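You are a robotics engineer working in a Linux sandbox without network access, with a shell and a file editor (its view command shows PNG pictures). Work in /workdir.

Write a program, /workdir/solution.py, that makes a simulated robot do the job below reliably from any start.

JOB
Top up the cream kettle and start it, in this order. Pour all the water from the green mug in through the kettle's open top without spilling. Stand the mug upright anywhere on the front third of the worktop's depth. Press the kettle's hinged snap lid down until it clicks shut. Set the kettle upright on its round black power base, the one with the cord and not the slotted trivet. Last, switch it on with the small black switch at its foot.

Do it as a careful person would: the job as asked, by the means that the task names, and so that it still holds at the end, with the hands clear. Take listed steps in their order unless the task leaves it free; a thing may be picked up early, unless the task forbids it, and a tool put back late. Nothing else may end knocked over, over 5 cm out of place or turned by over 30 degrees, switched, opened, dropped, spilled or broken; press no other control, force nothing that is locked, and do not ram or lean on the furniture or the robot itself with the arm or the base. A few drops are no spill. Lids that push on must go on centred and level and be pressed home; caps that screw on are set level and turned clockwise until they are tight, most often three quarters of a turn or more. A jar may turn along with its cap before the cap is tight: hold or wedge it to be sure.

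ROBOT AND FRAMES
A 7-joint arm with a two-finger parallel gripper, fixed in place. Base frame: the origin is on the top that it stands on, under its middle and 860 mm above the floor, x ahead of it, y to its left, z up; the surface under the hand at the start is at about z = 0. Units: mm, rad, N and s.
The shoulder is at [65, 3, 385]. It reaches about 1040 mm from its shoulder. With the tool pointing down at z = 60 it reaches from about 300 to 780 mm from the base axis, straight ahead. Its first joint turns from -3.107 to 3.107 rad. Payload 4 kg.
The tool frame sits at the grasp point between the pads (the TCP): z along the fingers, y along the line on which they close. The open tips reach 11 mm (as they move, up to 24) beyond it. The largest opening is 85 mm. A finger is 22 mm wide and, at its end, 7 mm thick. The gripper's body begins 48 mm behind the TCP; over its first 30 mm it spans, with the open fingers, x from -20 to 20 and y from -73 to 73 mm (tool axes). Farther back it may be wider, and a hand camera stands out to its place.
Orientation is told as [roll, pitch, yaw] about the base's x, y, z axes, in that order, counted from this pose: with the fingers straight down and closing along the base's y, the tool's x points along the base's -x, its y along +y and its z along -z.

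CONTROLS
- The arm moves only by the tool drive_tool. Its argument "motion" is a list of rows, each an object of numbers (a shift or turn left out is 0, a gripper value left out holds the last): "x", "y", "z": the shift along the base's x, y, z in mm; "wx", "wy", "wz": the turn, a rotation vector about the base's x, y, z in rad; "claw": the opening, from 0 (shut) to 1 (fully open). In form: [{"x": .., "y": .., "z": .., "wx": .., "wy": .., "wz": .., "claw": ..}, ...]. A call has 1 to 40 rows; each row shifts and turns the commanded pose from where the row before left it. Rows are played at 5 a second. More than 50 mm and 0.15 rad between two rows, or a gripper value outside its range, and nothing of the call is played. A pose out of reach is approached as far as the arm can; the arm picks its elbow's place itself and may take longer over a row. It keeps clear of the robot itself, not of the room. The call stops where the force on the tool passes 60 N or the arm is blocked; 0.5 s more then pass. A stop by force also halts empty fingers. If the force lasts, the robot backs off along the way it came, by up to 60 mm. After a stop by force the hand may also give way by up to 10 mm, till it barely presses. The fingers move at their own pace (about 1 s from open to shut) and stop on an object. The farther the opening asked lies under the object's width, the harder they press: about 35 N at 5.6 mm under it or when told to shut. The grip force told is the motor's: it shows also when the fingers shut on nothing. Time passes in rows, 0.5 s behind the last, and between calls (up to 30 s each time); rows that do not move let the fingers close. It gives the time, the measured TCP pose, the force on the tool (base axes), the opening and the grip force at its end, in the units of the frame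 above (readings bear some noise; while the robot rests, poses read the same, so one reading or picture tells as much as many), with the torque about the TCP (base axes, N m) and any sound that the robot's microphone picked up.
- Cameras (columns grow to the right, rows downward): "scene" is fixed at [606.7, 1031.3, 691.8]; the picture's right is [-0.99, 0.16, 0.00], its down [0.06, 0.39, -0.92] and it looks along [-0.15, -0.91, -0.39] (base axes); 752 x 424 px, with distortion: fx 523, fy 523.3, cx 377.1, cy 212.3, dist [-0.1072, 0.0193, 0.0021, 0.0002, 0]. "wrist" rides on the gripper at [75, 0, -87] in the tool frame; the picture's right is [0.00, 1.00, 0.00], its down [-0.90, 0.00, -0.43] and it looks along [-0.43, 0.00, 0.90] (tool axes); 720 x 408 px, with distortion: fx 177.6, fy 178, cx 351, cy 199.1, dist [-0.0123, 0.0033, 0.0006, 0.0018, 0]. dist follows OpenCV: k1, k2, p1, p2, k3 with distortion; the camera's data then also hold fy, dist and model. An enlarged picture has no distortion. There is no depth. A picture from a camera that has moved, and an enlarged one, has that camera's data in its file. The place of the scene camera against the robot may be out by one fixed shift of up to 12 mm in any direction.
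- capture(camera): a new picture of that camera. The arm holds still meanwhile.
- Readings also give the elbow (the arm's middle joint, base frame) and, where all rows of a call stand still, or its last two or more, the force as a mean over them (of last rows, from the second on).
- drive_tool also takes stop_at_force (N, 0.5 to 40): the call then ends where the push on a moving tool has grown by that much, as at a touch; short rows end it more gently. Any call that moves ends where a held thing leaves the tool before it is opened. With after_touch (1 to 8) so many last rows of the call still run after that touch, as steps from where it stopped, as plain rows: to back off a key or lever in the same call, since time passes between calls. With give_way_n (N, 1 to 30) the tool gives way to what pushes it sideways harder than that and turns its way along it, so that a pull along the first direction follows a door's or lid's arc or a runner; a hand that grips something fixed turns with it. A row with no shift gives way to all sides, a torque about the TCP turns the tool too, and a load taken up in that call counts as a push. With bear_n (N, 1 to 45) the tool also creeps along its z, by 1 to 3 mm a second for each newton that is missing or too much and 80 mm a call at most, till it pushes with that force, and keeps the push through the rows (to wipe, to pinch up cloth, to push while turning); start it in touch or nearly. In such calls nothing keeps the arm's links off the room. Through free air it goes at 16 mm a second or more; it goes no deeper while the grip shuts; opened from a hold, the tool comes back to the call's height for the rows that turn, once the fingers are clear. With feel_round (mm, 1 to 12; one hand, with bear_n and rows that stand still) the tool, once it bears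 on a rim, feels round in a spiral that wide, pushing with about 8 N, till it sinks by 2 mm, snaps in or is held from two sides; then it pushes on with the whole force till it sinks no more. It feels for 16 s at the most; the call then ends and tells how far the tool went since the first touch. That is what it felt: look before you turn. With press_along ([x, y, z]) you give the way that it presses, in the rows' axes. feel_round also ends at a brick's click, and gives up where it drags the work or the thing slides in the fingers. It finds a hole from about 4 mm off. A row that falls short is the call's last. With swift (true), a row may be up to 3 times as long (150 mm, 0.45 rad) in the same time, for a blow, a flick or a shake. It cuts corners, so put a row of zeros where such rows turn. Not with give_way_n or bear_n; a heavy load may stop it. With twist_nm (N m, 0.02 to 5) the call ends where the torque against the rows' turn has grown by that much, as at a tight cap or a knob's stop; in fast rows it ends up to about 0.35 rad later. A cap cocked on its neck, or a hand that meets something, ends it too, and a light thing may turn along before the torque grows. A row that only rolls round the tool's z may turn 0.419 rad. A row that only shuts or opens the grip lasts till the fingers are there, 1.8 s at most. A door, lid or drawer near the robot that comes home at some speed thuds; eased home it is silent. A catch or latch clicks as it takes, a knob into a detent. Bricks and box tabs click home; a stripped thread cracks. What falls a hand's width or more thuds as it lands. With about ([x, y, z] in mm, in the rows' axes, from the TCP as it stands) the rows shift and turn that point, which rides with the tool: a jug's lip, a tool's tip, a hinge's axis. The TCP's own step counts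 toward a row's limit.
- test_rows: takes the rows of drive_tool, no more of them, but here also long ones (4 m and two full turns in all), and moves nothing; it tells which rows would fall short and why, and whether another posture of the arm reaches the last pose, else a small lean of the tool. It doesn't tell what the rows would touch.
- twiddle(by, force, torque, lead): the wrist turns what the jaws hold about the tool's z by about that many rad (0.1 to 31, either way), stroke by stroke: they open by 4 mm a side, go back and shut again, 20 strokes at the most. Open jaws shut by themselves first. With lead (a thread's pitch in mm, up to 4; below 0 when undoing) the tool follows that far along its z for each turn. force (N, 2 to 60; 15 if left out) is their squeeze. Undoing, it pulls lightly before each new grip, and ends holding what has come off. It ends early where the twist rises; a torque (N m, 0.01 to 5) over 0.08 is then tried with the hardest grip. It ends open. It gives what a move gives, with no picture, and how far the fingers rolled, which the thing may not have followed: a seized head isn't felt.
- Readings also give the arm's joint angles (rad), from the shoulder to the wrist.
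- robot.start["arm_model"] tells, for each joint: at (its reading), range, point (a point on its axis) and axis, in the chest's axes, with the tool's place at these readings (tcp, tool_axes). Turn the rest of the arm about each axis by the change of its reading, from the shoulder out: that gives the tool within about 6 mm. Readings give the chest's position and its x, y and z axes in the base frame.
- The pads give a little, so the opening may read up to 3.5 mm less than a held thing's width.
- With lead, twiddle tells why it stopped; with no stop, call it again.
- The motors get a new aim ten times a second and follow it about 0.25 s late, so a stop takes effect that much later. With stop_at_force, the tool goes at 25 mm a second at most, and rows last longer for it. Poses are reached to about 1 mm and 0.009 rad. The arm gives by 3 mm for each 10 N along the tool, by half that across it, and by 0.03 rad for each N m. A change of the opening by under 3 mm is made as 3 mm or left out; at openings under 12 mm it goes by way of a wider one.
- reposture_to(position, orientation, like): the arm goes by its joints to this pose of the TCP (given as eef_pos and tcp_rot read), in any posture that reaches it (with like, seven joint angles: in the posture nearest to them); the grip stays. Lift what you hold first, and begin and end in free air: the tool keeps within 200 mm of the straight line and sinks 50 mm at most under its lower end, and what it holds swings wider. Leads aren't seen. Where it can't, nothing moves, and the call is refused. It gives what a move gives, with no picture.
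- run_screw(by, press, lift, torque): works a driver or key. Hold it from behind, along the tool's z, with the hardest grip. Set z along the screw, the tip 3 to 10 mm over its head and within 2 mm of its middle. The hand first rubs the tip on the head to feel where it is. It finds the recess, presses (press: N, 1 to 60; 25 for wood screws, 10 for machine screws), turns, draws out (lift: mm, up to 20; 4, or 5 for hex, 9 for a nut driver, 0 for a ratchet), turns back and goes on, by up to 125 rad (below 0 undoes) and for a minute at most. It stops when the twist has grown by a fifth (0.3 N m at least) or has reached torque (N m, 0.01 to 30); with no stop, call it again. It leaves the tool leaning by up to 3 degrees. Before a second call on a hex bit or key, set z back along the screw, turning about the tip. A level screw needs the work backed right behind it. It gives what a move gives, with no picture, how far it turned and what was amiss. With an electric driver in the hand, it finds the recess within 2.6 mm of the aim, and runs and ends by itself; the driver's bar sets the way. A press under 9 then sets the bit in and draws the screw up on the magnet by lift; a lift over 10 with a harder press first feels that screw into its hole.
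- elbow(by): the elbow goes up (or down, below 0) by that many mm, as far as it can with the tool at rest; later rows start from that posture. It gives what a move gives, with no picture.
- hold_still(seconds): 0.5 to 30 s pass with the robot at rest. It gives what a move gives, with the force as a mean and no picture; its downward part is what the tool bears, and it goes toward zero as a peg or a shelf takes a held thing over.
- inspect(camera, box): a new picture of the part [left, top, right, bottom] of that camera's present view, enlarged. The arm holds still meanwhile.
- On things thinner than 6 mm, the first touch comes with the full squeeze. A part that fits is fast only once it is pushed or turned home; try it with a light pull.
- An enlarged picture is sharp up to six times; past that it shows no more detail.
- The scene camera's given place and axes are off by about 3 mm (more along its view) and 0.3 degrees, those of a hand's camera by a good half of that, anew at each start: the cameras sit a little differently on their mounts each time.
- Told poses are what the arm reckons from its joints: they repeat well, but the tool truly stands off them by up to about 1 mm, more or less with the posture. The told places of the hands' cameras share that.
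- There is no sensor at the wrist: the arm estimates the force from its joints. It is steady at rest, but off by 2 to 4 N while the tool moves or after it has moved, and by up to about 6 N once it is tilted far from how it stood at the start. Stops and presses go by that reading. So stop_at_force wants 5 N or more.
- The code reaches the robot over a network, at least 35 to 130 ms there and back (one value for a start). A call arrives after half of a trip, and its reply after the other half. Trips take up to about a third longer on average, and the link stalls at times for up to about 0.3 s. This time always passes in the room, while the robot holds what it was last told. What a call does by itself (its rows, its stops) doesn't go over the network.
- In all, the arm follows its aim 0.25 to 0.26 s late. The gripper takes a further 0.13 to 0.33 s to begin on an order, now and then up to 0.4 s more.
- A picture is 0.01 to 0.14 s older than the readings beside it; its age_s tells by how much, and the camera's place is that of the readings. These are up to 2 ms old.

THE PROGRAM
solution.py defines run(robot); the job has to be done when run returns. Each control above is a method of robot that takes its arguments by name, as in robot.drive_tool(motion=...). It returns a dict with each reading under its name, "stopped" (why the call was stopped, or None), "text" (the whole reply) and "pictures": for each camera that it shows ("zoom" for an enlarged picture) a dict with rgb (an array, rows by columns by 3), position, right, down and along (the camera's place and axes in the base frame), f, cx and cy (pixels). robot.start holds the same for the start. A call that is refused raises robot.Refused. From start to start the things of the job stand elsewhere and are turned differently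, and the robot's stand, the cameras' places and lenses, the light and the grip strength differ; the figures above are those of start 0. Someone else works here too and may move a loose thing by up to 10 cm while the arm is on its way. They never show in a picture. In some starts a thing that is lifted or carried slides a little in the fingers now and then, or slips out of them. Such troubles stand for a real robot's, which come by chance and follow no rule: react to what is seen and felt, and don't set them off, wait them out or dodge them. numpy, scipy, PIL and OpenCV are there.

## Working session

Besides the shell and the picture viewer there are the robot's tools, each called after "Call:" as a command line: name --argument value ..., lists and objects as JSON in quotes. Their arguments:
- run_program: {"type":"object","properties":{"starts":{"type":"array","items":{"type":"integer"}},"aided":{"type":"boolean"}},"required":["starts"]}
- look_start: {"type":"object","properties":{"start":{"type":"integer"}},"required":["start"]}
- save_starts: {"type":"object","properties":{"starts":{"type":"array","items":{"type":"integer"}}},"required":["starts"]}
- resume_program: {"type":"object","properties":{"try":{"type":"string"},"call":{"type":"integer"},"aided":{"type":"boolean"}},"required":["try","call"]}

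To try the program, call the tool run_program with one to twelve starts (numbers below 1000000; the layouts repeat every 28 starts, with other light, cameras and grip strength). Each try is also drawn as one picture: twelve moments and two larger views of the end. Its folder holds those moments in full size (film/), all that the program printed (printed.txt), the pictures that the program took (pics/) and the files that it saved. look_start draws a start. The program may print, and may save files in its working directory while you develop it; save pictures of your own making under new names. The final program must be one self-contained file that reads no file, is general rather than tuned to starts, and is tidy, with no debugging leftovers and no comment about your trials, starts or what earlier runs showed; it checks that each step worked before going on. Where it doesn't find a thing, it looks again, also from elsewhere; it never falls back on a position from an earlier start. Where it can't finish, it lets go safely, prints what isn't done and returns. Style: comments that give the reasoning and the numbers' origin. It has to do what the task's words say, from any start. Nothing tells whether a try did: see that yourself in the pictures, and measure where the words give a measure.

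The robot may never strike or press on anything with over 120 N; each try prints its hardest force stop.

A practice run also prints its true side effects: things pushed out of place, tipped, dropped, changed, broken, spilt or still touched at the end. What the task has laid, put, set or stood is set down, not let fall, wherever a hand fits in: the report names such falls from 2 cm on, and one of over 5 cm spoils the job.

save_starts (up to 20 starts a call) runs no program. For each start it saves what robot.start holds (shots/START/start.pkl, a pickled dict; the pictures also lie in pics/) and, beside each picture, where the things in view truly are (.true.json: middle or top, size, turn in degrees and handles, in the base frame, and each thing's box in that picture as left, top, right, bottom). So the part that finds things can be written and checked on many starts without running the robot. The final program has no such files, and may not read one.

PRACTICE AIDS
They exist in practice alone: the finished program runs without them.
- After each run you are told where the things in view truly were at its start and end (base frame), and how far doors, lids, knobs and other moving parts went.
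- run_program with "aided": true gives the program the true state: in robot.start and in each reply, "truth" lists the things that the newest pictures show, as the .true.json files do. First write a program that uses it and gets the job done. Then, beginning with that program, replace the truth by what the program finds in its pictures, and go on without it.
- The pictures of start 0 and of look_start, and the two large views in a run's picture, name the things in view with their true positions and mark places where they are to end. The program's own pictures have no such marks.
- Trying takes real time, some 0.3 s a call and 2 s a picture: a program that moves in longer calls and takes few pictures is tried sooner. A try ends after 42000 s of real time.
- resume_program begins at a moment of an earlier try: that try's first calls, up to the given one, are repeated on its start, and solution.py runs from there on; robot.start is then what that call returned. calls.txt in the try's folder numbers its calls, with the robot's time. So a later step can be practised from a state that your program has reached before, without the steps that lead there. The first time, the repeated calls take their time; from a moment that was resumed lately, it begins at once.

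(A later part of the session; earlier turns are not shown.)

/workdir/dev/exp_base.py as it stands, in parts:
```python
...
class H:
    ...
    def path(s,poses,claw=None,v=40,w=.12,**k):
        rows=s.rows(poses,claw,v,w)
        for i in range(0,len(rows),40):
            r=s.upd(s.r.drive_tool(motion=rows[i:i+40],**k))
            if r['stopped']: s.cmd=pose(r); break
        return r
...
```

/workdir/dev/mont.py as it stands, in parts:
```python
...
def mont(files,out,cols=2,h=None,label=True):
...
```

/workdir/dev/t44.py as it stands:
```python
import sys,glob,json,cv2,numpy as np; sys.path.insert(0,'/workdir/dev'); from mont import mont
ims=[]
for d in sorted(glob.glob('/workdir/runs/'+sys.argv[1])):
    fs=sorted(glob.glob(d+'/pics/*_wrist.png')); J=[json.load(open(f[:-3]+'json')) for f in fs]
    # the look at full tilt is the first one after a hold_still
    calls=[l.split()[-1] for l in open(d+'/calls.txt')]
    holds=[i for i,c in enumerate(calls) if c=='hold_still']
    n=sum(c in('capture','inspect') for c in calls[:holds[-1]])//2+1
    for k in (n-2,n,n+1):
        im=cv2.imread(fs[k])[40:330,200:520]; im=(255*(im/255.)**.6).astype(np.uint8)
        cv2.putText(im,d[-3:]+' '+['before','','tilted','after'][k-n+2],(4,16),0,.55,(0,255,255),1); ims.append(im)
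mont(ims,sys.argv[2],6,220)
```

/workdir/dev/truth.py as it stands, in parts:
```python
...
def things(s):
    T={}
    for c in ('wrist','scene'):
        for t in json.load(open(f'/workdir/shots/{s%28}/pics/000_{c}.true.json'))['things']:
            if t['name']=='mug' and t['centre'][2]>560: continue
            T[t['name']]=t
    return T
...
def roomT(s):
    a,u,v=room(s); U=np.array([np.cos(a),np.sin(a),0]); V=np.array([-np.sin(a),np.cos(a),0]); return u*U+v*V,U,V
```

```bash
cd /workdir && ls runs/070_start713/pics | grep png | tr '\n' ' ' && python3 - <<'EOF'
import json,glob
for f in sorted(glob.glob('/workdir/runs/070_start713/pics/*_wrist.json')):
    j=json.load(open(f)); print(f[-14:-11],j['position'],j['along'])
import sys; sys.path.insert(0,'/workdir/dev'); import truth as TR
T=TR.things(13)
for k in T:
    if 'base' in k or 'trivet' in k: print(k,T[k])
EOF
ls runs | grep 657; for r in 050 051 052 053 054; do echo == $r; grep -h "cord" runs/${r}_start657/spy.txt | cut -c1-260 | tail -8; done
```

```text
000_scene.png 000_wrist.png 001_wrist.png 002_scene.png 005_wrist.png 006_scene.png 007_wrist.png 008_scene.png 013_wrist.png 014_scene.png 020_wrist.png 021_scene.png 023_wrist.png 024_scene.png 031_wrist.png 032_scene.png 036_wrist.png 037_scene.png 043_wrist.png 044_scene.png 046_wrist.png 047_scene.png 049_wrist.png 050_scene.png 052_wrist.png 053_scene.png 057_wrist.png 058_scene.png 061_wrist.png 062_scene.png 066_wrist.png 067_scene.png 069_wrist.png 070_scene.png 076_wrist.png 077_scene.png 085_wrist.png 086_scene.png 091_wrist.png 092_scene.png 094_wrist.png 095_scene.png 106_wrist.png 107_scene.png 111_wrist.png 112_scene.png 130_wrist.png 131_scene.png 135_wrist.png 136_scene.png 144_wrist.png 145_scene.png 156_wrist.png 157_scene.png 161_wrist.png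 162_scene.png 171_wrist.png 172_zoom.png 174_wrist.png 175_zoom.png 177_wrist.png 178_zoom.png 180_wrist.png 181_zoom.png 185_wrist.png 186_zoom.png 195_wrist.png 196_scene.png 202_wrist.png 203_scene.png 000 [182.0, -275.5, 571.0] [0.4288, -0.0003, -0.9034]
001 [182.1, -275.5, 570.9] [0.4291, -0.0004, -0.9032]
005 [573.0, -20.5, 509.9] [0.011, 0.4321, -0.9018]
007 [572.8, -20.9, 509.9] [0.0115, 0.4326, -0.9016]
013 [408.5, -34.8, 258.6] [0.087, -0.0331, -0.9957]
020 [380.4, -21.3, 198.9] [0.0925, -0.031, -0.9952]
023 [407.0, -92.2, 199.5] [0.0444, 0.0838, -0.9955]
031 [421.0, -66.5, 258.9] [0.0394, 0.0924, -0.995]
036 [427.5, 101.7, 164.7] [-0.0132, -0.7739, -0.6332]
043 [425.1, 11.6, 168.7] [-0.0017, -0.7714, -0.6364]
046 [424.9, 12.0, 478.0] [-0.0043, -0.7733, -0.634]
049 [688.6, 7.1, 478.3] [0.7507, -0.1658, -0.6395]
052 [736.6, 47.0, 475.7] [0.2976, -0.5422, -0.7858]
057 [798.5, 101.5, 371.2] [-0.1964, -0.967, -0.1621]
061 [689.4, 8.0, 478.5] [0.748, -0.1705, -0.6415]
066 [408.9, 44.7, 478.3] [-0.1621, -0.7519, -0.6391]
069 [409.8, 44.6, 167.5] [-0.1685, -0.7515, -0.6379]
076 [427.7, 129.5, 169.2] [-0.1647, -0.7494, -0.6414]
085 [854.6, -53.3, 490.6] [0.0741, -0.028, -0.9969]
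091 [806.0, -7.6, 468.0] [0.0749, -0.0272, -0.9968]
094 [791.6, 11.6, 471.9] [-0.1248, 0.042, -0.9913]
106 [339.0, -359.2, 590.7] [0.0652, -0.0429, -0.997]
111 [705.1, -419.3, 509.8] [-0.1504, 0.1107, -0.9825]
130 [453.6, -195.4, 510.7] [0.0628, -0.0486, -0.9969]
135 [702.8, -420.6, 510.1] [-0.1434, 0.1133, -0.9832]
144 [729.0, -76.3, 321.2] [0.7066, 0.108, -0.6993]
156 [697.4, 79.2, 319.1] [-0.5597, -0.4521, -0.6944]
161 [564.1, 128.7, 235.3] [0.016, -0.7231, -0.6906]
171 [520.4, 46.2, 210.2] [0.275, -0.7466, -0.6058]
174 [522.3, 42.8, 344.9] [0.2825, -0.7417, -0.6084]
177 [519.5, -236.5, 344.3] [0.377, -0.6874, -0.6208]
180 [520.4, -515.4, 346.3] [0.4679, -0.6287, -0.6212]
185 [519.4, -537.5, 259.6] [0.4817, -0.634, -0.6049]
195 [537.7, -438.9, 252.3] [0.2147, -0.694, -0.6873]
202 [602.3, -462.7, 282.0] [0.004, 0.0245, -0.9997]
kettle base {'name': 'kettle base', 'top': [699.0, -537.0, 17.0], 'size': [20.0, 20.0], 'yaw': 10.0}
042_start657
050_start657
051_start657
052_start657
053_start657
054_start657
== 050
== 051
== 052
== 053
== 054
  33 clear_bas drive 364.8 [ 734 -606   52] F [ 2 -1 -1] w 18.4 0   [(base, [[711, -540, 17], -77]), (base cord, [[713, -597, 61]])]
  34 lead_cord drive 371.5 [ 682 -533  106] F [ 1 -4 -1] w 18.4 0   [(base, [[703, -539, 17], -81]), (base cord, [[707, -588, 68]])]
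  53 clear_bas drive 410.5 [ 708 -439   46] F [ 1 -2  3] w 0.0 35   [(base, [[718, -523, 17], -68]), (base cord, [[725, -580, 65]])]
  126 lift_onto drive 561.8 [ 602 -558  195] F [  2  -3 -16] w 42.0 23   [(kettle, [[687, -526, 165], -170, 2]), (base cord, [[722, -584, 58]])]
  129 carry drive 564.8 [ 603 -560  171] F [  1  -2 -16] w 42.8 24   [(kettle, [[687, -523, 138], -168, 3]), (base cord, [[721, -589, 55]])]
  130 set_down drive 566.4 [ 599 -561  159] F [  2  -2 -18] w 44.0 27   [(kettle, [[681, -514, 129], -165, 6]), (base cord, [[723, -582, 63]])]
  131 lift_onto drive 570.1 [ 600 -561  145] F [  2  -2 -16] w 42.8 25 stopped in row 15: the force on the tool changed by as much   [(kettle, [[684, -517, 120], -168, 7]), (base cord, [[724, -583, 64]])]
  132 set_down drive 571.1 [ 601 -562  146] F [  0  -3 -10] w 57.2 0   [(kettle, [[684, -517, 120], -162, 4]), (base cord, [[726, -584, 64]])]grep: runs/053_start657/spy.txt: No such file or directory
```

View /workdir/runs/070_start713/film.png

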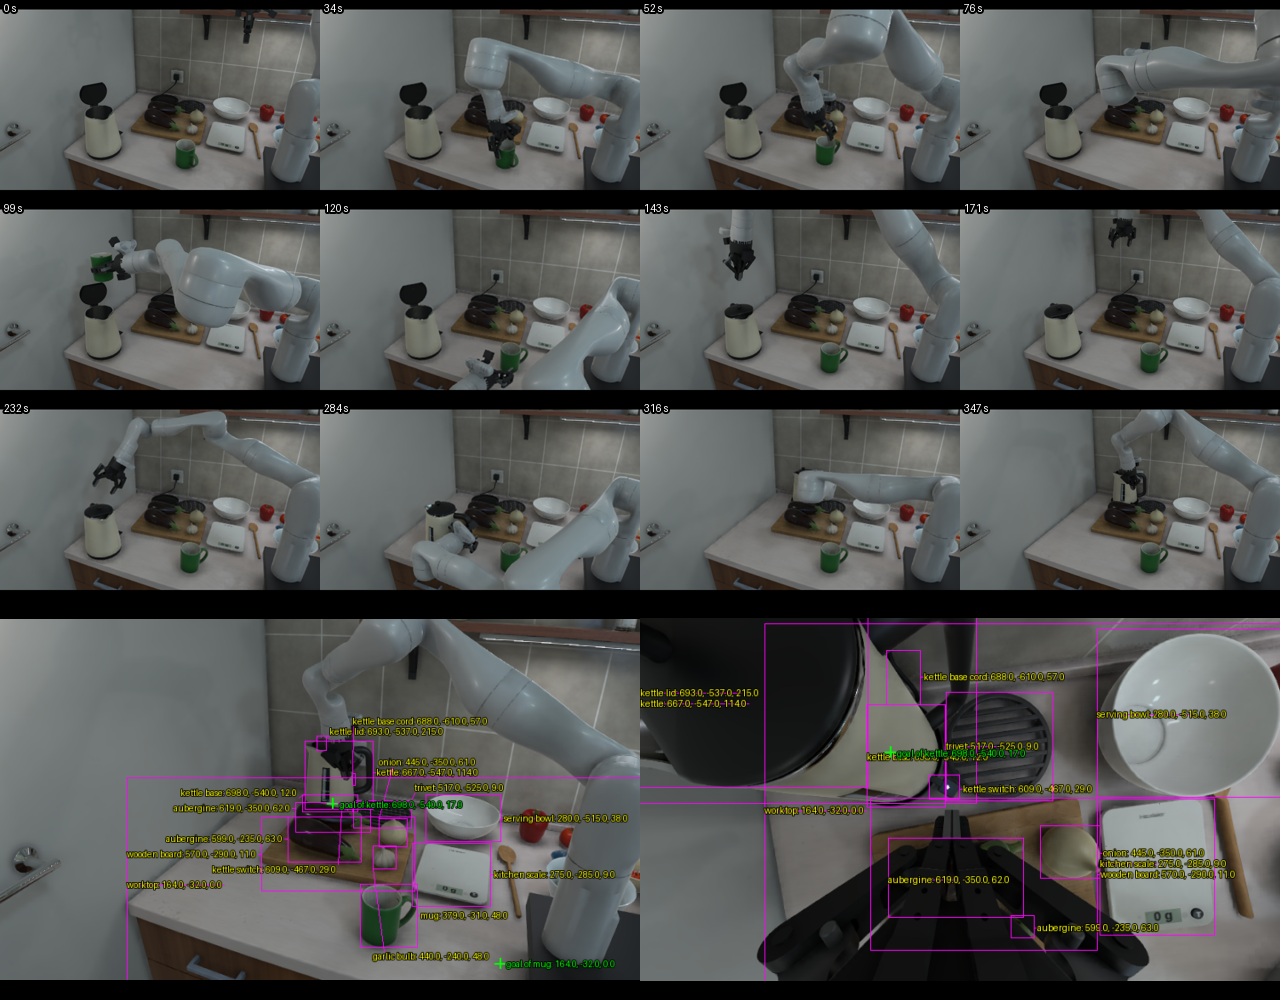

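```bash
cd /workdir && python3 - <<'EOF'
import sys,cv2,numpy as np,pickle,glob; sys.path.insert(0,'dev'); from mont import mont
d='runs/070_start713/pics/'
ims=[]
for n in ('111_wrist','135_wrist'):
    im=cv2.imread(d+n+'.png'); ims.append(cv2.resize((255*(im[90:290,230:470]/255.)**.55).astype(np.uint8),None,fx=3,fy=3,interpolation=cv2.INTER_CUBIC))
mont(ims,'view/e.png',2)
for r in ('042','050','051','052','054'):
    seen=[]
    for f in sorted(glob.glob(f'runs/{r}_start657/look*.pkl')):
        T=pickle.load(open(f,'rb'))['T']; c=T.get('kettle base cord')
        if c and (not seen or seen[-1]!=c): seen.append(c)
    print(r,seen[:1],seen[-1:])
EOF
grep -h "cord" runs/042_start657/spy.txt | cut -c1-240 | head; for r in 050 051 052 053; do echo == $r; cut -c1-220 runs/${r}_start657/printed.txt | head -12; cut -c1-200 runs/${r}_start657/spy.txt 2>/dev/null| head -24; done
```

```text
042 [] []
050 [] []
051 [] []
052 [{'name': 'kettle base cord', 'centre': [707.0, -536.0, 66.0], 'corners': [[652.0, -621.0, 124.0], [757.0, -457.0, 17.0], [744.0, -456.0, 8.0], [650.0, -620.0, 130.0]], 'top_z': 130.0}] [{'name': 'kettle base cord', 'centre': [694.0, -610.0, 55.0], 'corners': [[651.0, -622.0, 123.0], [774.0, -609.0, 10.0], [774.0, -596.0, 8.0], [640.0, -594.0, 68.0]], 'top_z': 130.0}]
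054 [{'name': 'kettle base cord', 'centre': [707.0, -536.0, 66.0], 'corners': [[652.0, -621.0, 124.0], [757.0, -457.0, 17.0], [744.0, -456.0, 8.0], [650.0, -620.0, 130.0]], 'top_z': 130.0}] [{'name': 'kettle base cord', 'centre': [726.0, -584.0, 64.0], 'corners': [[652.0, -621.0, 124.0], [811.0, -562.0, 10.0], [807.0, -550.0, 8.0], [666.0, -588.0, 90.0]], 'top_z': 130.0}]
== 050
led [ 710. -613.   51.] 4.4 {'kettle baset': ([702.0, -539.0, 17.0], -89.0, None), 'kettle base cord': ([698.0, -604.0, 61.0], None, None), 'kettle base': ([702.0, -539.0, 12.0], -109.0, 0), 'kettle base plug': ([650.0, 
waited [ 710. -613.   51.] 4.4 {'kettle baset': ([702.0, -539.0, 17.0], -89.0, None), 'kettle base cord': ([698.0, -604.0, 61.0], None, None), 'kettle base': ([702.0, -539.0, 12.0], -109.0, 0), 'kettle base plug': ([650.
open [ 710. -613.   51.] 18.4 {'kettle baset': ([701.0, -540.0, 17.0], -90.0, None), 'kettle base cord': ([696.0, -603.0, 59.0], None, None), 'kettle base': ([701.0, -540.0, 12.0], -110.0, 0), 'kettle base plug': ([650.0
waited [ 710. -613.   52.] 18.4 {'kettle baset': ([701.0, -540.0, 17.0], -90.0, None), 'kettle base cord': ([696.0, -603.0, 59.0], None, None), 'kettle base': ([701.0, -540.0, 12.0], -110.0, 0), 'kettle base plug': ([650
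30 [ 700. -595.   73.] 18.4 {'kettle baset': ([697.0, -540.0, 17.0], -95.0, None), 'kettle base cord': ([690.0, -598.0, 67.0], None, None), 'kettle base': ([697.0, -540.0, 12.0], -115.0, 0), 'kettle base plug': ([650.0, 
90 [ 679. -560.  119.] 18.4 {'kettle baset': ([691.0, -524.0, 17.0], -109.0, None), 'kettle base cord': ([679.0, -591.0, 74.0], None, None), 'kettle base plug': ([650.0, -631.0, 160.0], 180.0, 90), 'kettle base': ([691.0
  3 <module> hold_ 340.5 [ 710 -613   51] F [ 3 -2 -2] w 4.4 42   
  6 <module> drive 342.0 [ 710 -613   51] F [ 0 -1 -1] w 18.4 0   [(base, [[701, -540, 17], -90])]
  9 <module> hold_ 343.9 [ 710 -613   52] F [ 0 -1 -1] w 18.4 0   
  12 <module> drive 345.8 [ 700 -595   73] F [ 2 -2 -4] w 18.4 0   [(base, [[697, -540, 17], -95])]
  15 <module> drive 348.4 [ 679 -560  119] F [ 1 -2 -1] w 18.4 0   [(base, [[691, -523, 17], -109])]
  16 <module> captu [(base, [[691, -524, 17], -109])]
== 051
[[0.8, 0.59, -0.1], [0.49, -0.56, 0.67], [0.33, -0.59, -0.74]]
flat [ 702. -599.   55.] 18.4 None {'kettle base cord': ([691.0, -598.0, 62.0], None), 'kettle base': ([699.0, -540.0, 12.0], -112.0), 'trivet': ([520.0, -525.0, 9.0], 180.0)}
flat [ 694. -585.   59.] 18.4 None {'kettle base cord': ([687.0, -594.0, 64.0], None), 'kettle base': ([697.0, -539.0, 12.0], -115.0), 'trivet': ([518.0, -525.0, 9.0], -180.0)}
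flat [ 686. -570.   62.] 18.4 None {'kettle base cord': ([689.0, -592.0, 66.0], None), 'kettle base': ([696.0, -538.0, 12.0], -116.0), 'trivet': ([516.0, -525.0, 9.0], -180.0)}
90 [ 665. -535.  106.] 18.4 None {'kettle base cord': ([691.0, -595.0, 68.0], None), 'kettle base': ([696.0, -538.0, 12.0], -116.0), 'trivet': ([516.0, -525.0, 9.0], -180.0)}
  1 <module> drive 339.8 [ 709 -614   52] F [ 1 -1 -1] w 18.4 0   [(base, [[701, -540, 17], -90])]
  2 <module> drive 341.6 [ 702 -599   55] F [ 1 -2 -2] w 18.4 0   
  3 <module> captu [(base, [[699, -540, 17], -92])]
  4 <module> drive 343.6 [ 694 -585   59] F [ 3 -3 -3] w 18.4 0   [(base, [[697, -539, 17], -95])]
  6 <module> drive 345.5 [ 686 -570   62] F [ 1 -3 -2] w 18.4 0   [(base, [[696, -538, 17], -96])]
  8 <module> drive 347.9 [ 665 -535  106] F [ 0 -3 -2] w 18.4 0   
== 052
Done.
calls 102 real 312 cpu 28
    LOOK 1 call 2 run>run>survey
    room [ 6.5 -1.5 -0.3]
    plan plan view 0.93 0.1s
    LOOK 2 call 8 run>run>survey
    room [ 3.9 -3.3 -0.5]
    LOOK 3 call 10 run>survey>look
    find mug at [394 -18   0] chg - ERR [-2  1  0] [ 0  0 -1] q 0.36 [694 533] 2.5s lid 0
    find kettle at [782  15   0] chg - ERR [-1  2  0] [0 0 0] q 0.50 [641 816] 3.5s lid 0
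    plan plan view 1.00 0.0s
    LOOK 4 call 16 clear_base>find_base>look
    find base at [ 701 -539    0] chg - ERR [ 2 -2  0] [0 0 0] q 0.25 [250 186] 2.0s lid 0
    plan plan view 1.55 0.0s
    LOOK 5 call 21 clear_base>find_base>look
    find base at [ 702 -541    0] chg [ 1 -2  0] [0 0 0] ERR [ 3 -4  0] [0 0 0] q 0.24 [280 186] 2.0s lid 0
    plan plan clear_base 1.12 0.3s
  27 clear_bas drive 347.4 [ 664 -480  126] F [ 1 -1  0] w 25.6 0   
  28 clear_bas drive 352.2 [ 721 -502   60] F [ 1 -1  0] w 25.6 0   
  29 lift_onto drive 353.8 [ 721 -502   60] F [ 2 -1  0] w 4.4 42   
  30 lift_onto drive 361.2 [ 715 -612   51] F [ 3  0 -2] w 4.4 43   [(base, [[702, -540, 17], -85])]
  31 lift_onto drive 362.6 [ 714 -612   51] F [ 2 -1 -2] w 18.4 0   
  32 clear_bas drive 369.3 [ 670 -534  106] F [ 0 -1 -2] w 18.4 0   [(base, [[696, -540, 17], -91])]
    plan plan view 1.05 0.0s
  36 view drive 376.8 [ 382 -265  397] F [ 1 -2 -1] w 85.2 0   
    LOOK 6 call 38 clear_base>find_base>look
== 053
{'name': 'kettle base cord', 'centre': [682.0, -582.0, 80.0], 'corners': [[650.0, -620.0, 130.0], [737.0, -601.0, 8.0], [705.0, -576.0, 52.0], [648.0, -559.0, 123.0]], 'top_z': 130.0}
```

View /workdir/view/e.png

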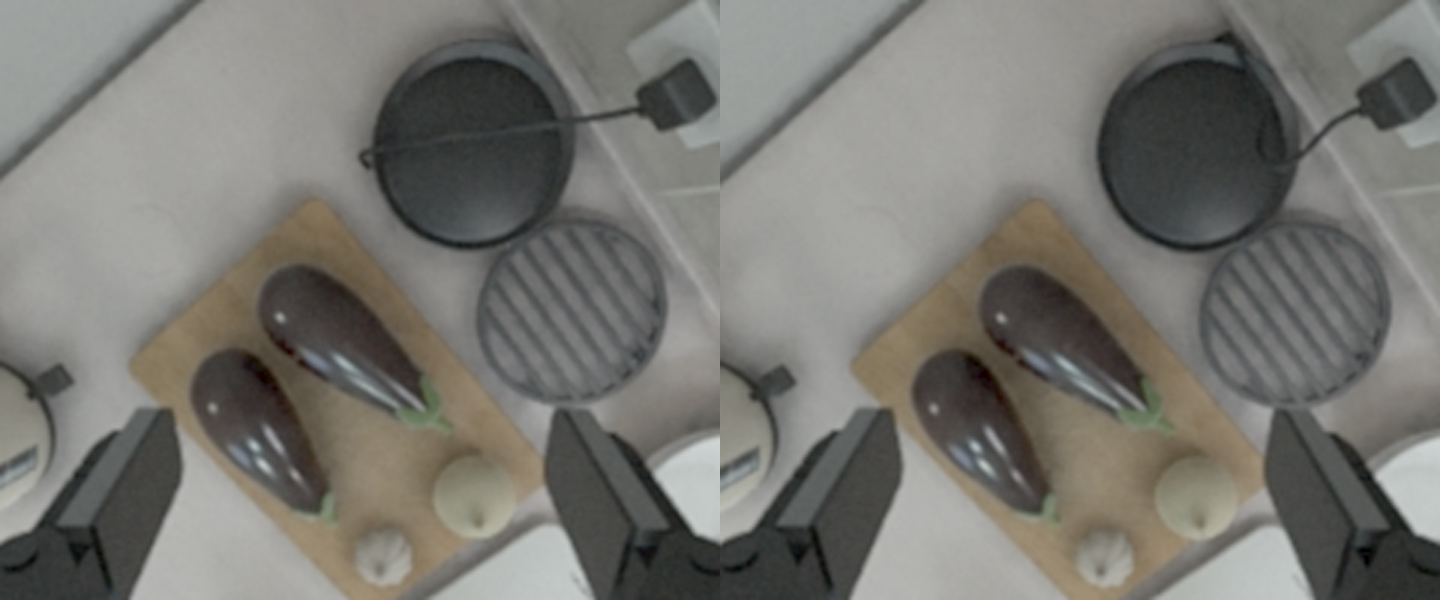

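```bash
cd /workdir && python3 dev/t44.py '070*' view/d2.png && python3 - <<'EOF'
import sys,numpy as np; sys.path.insert(0,'/workdir/dev'); import truth as TR
ends={697:(231,-44,-74),698:(375,-10,94),699:(238,-39,-90),700:(257,-36,-79),701:(241,-38,-71),702:(265,-9,59),703:(301,-32,-108),704:(226,-24,-164),705:(235,-38,-100),706:(312,-38,-101),707:(221,173,-5),708:(422,-35,-124),
709:(241,-25,-164),710:(218,164,-31),711:(236,-37,-90),712:(298,-37,-92),713:(379,-31,-145),714:(361,-3,93),715:(217,-32,-127),716:(245,-32,-56),717:(379,-6,93),718:(302,-8,47),719:(267,-36,-66),720:(229,-23,-163)}
out=[]
for s,(x,y,a) in ends.items():
    c,U,V=TR.roomT(s); a=np.radians(a); p=np.array([x-19*np.cos(a),y-19*np.sin(a),0])
    out.append(round(-(p-(c+8*U+9*V))@V))
print('mug axis behind the front edge (front third is 0..250 mm):',out)
EOF
```

```text
mug axis behind the front edge (front third is 0..250 mm): [128, 131, 122, 119, 122, 127, 116, 121, 121, 121, 121, 121, 122, 122, 120, 120, 122, 124, 119, 118, 127, 124, 121, 119]
```

View /workdir/view/d2.png

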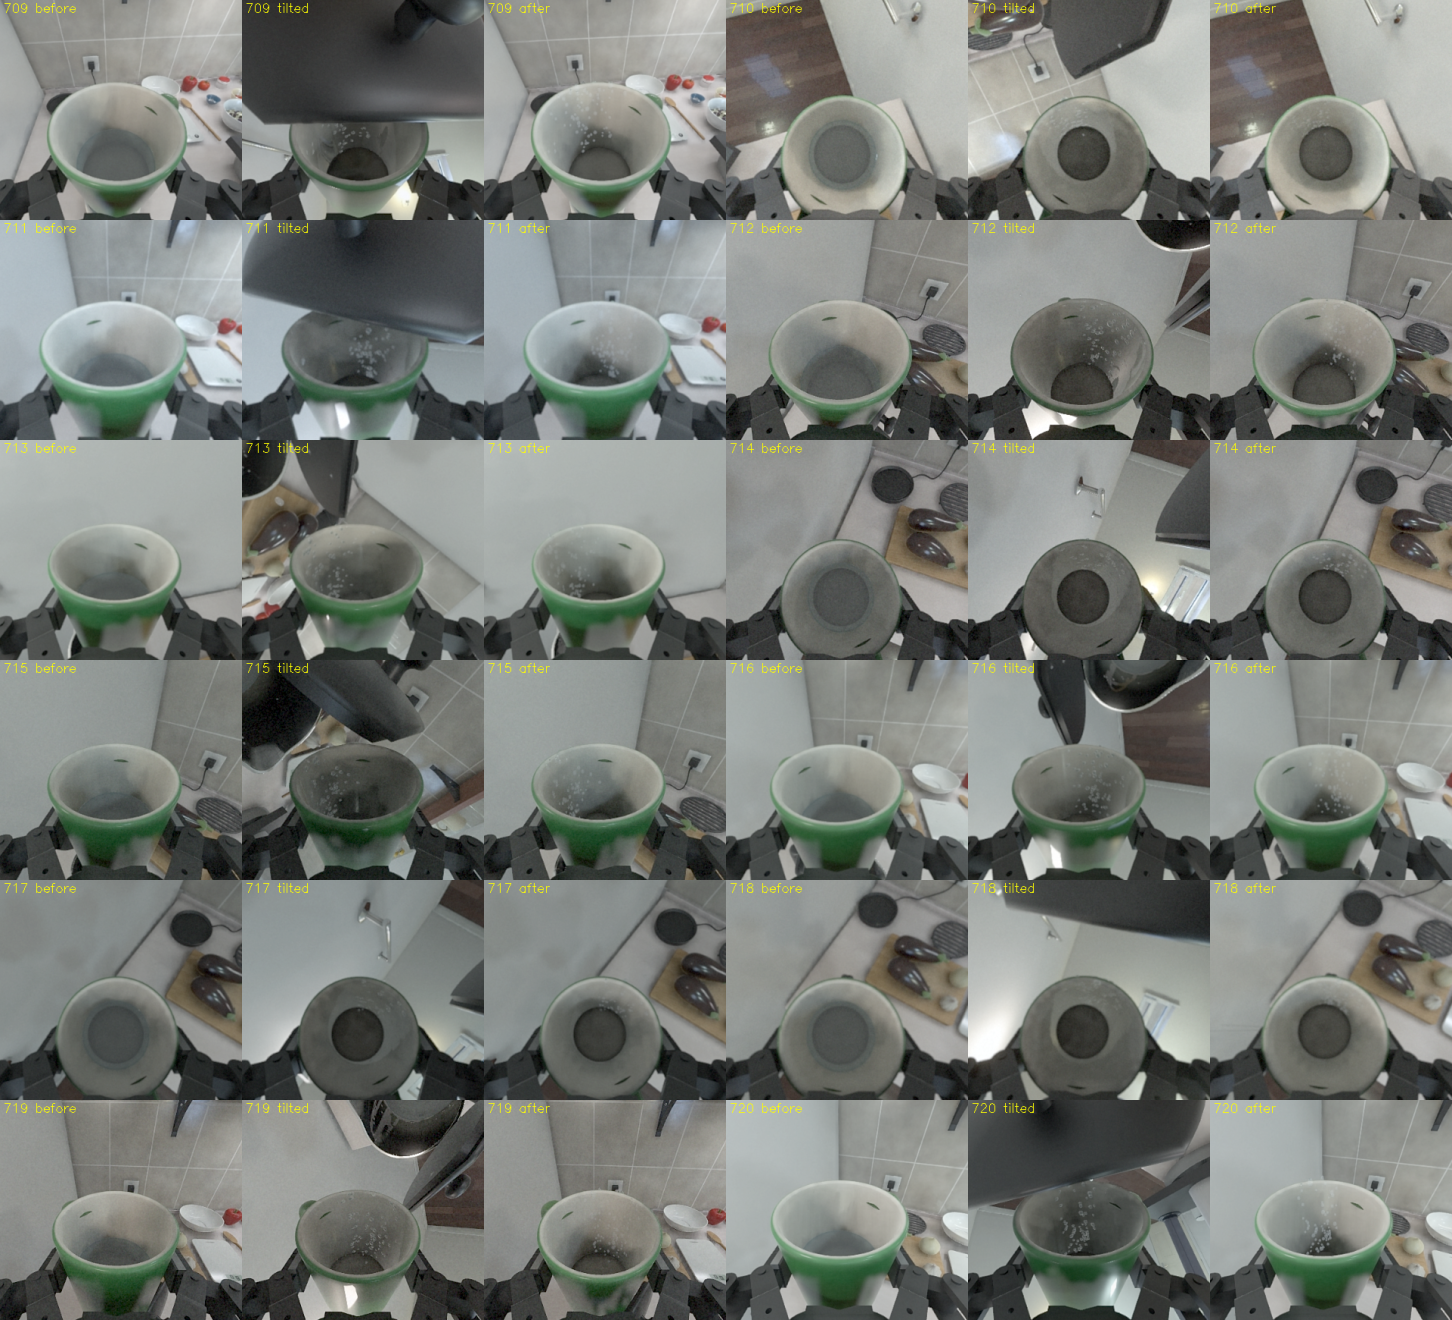

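```bash
cd /workdir && cmp solution.py dev/final2.py && cmp solution.py runs/070_start720/solution.py && echo "unchanged since the last batch"; ls runs | tail -2
```

```text
unchanged since the last batch
070_start719
070_start720
```

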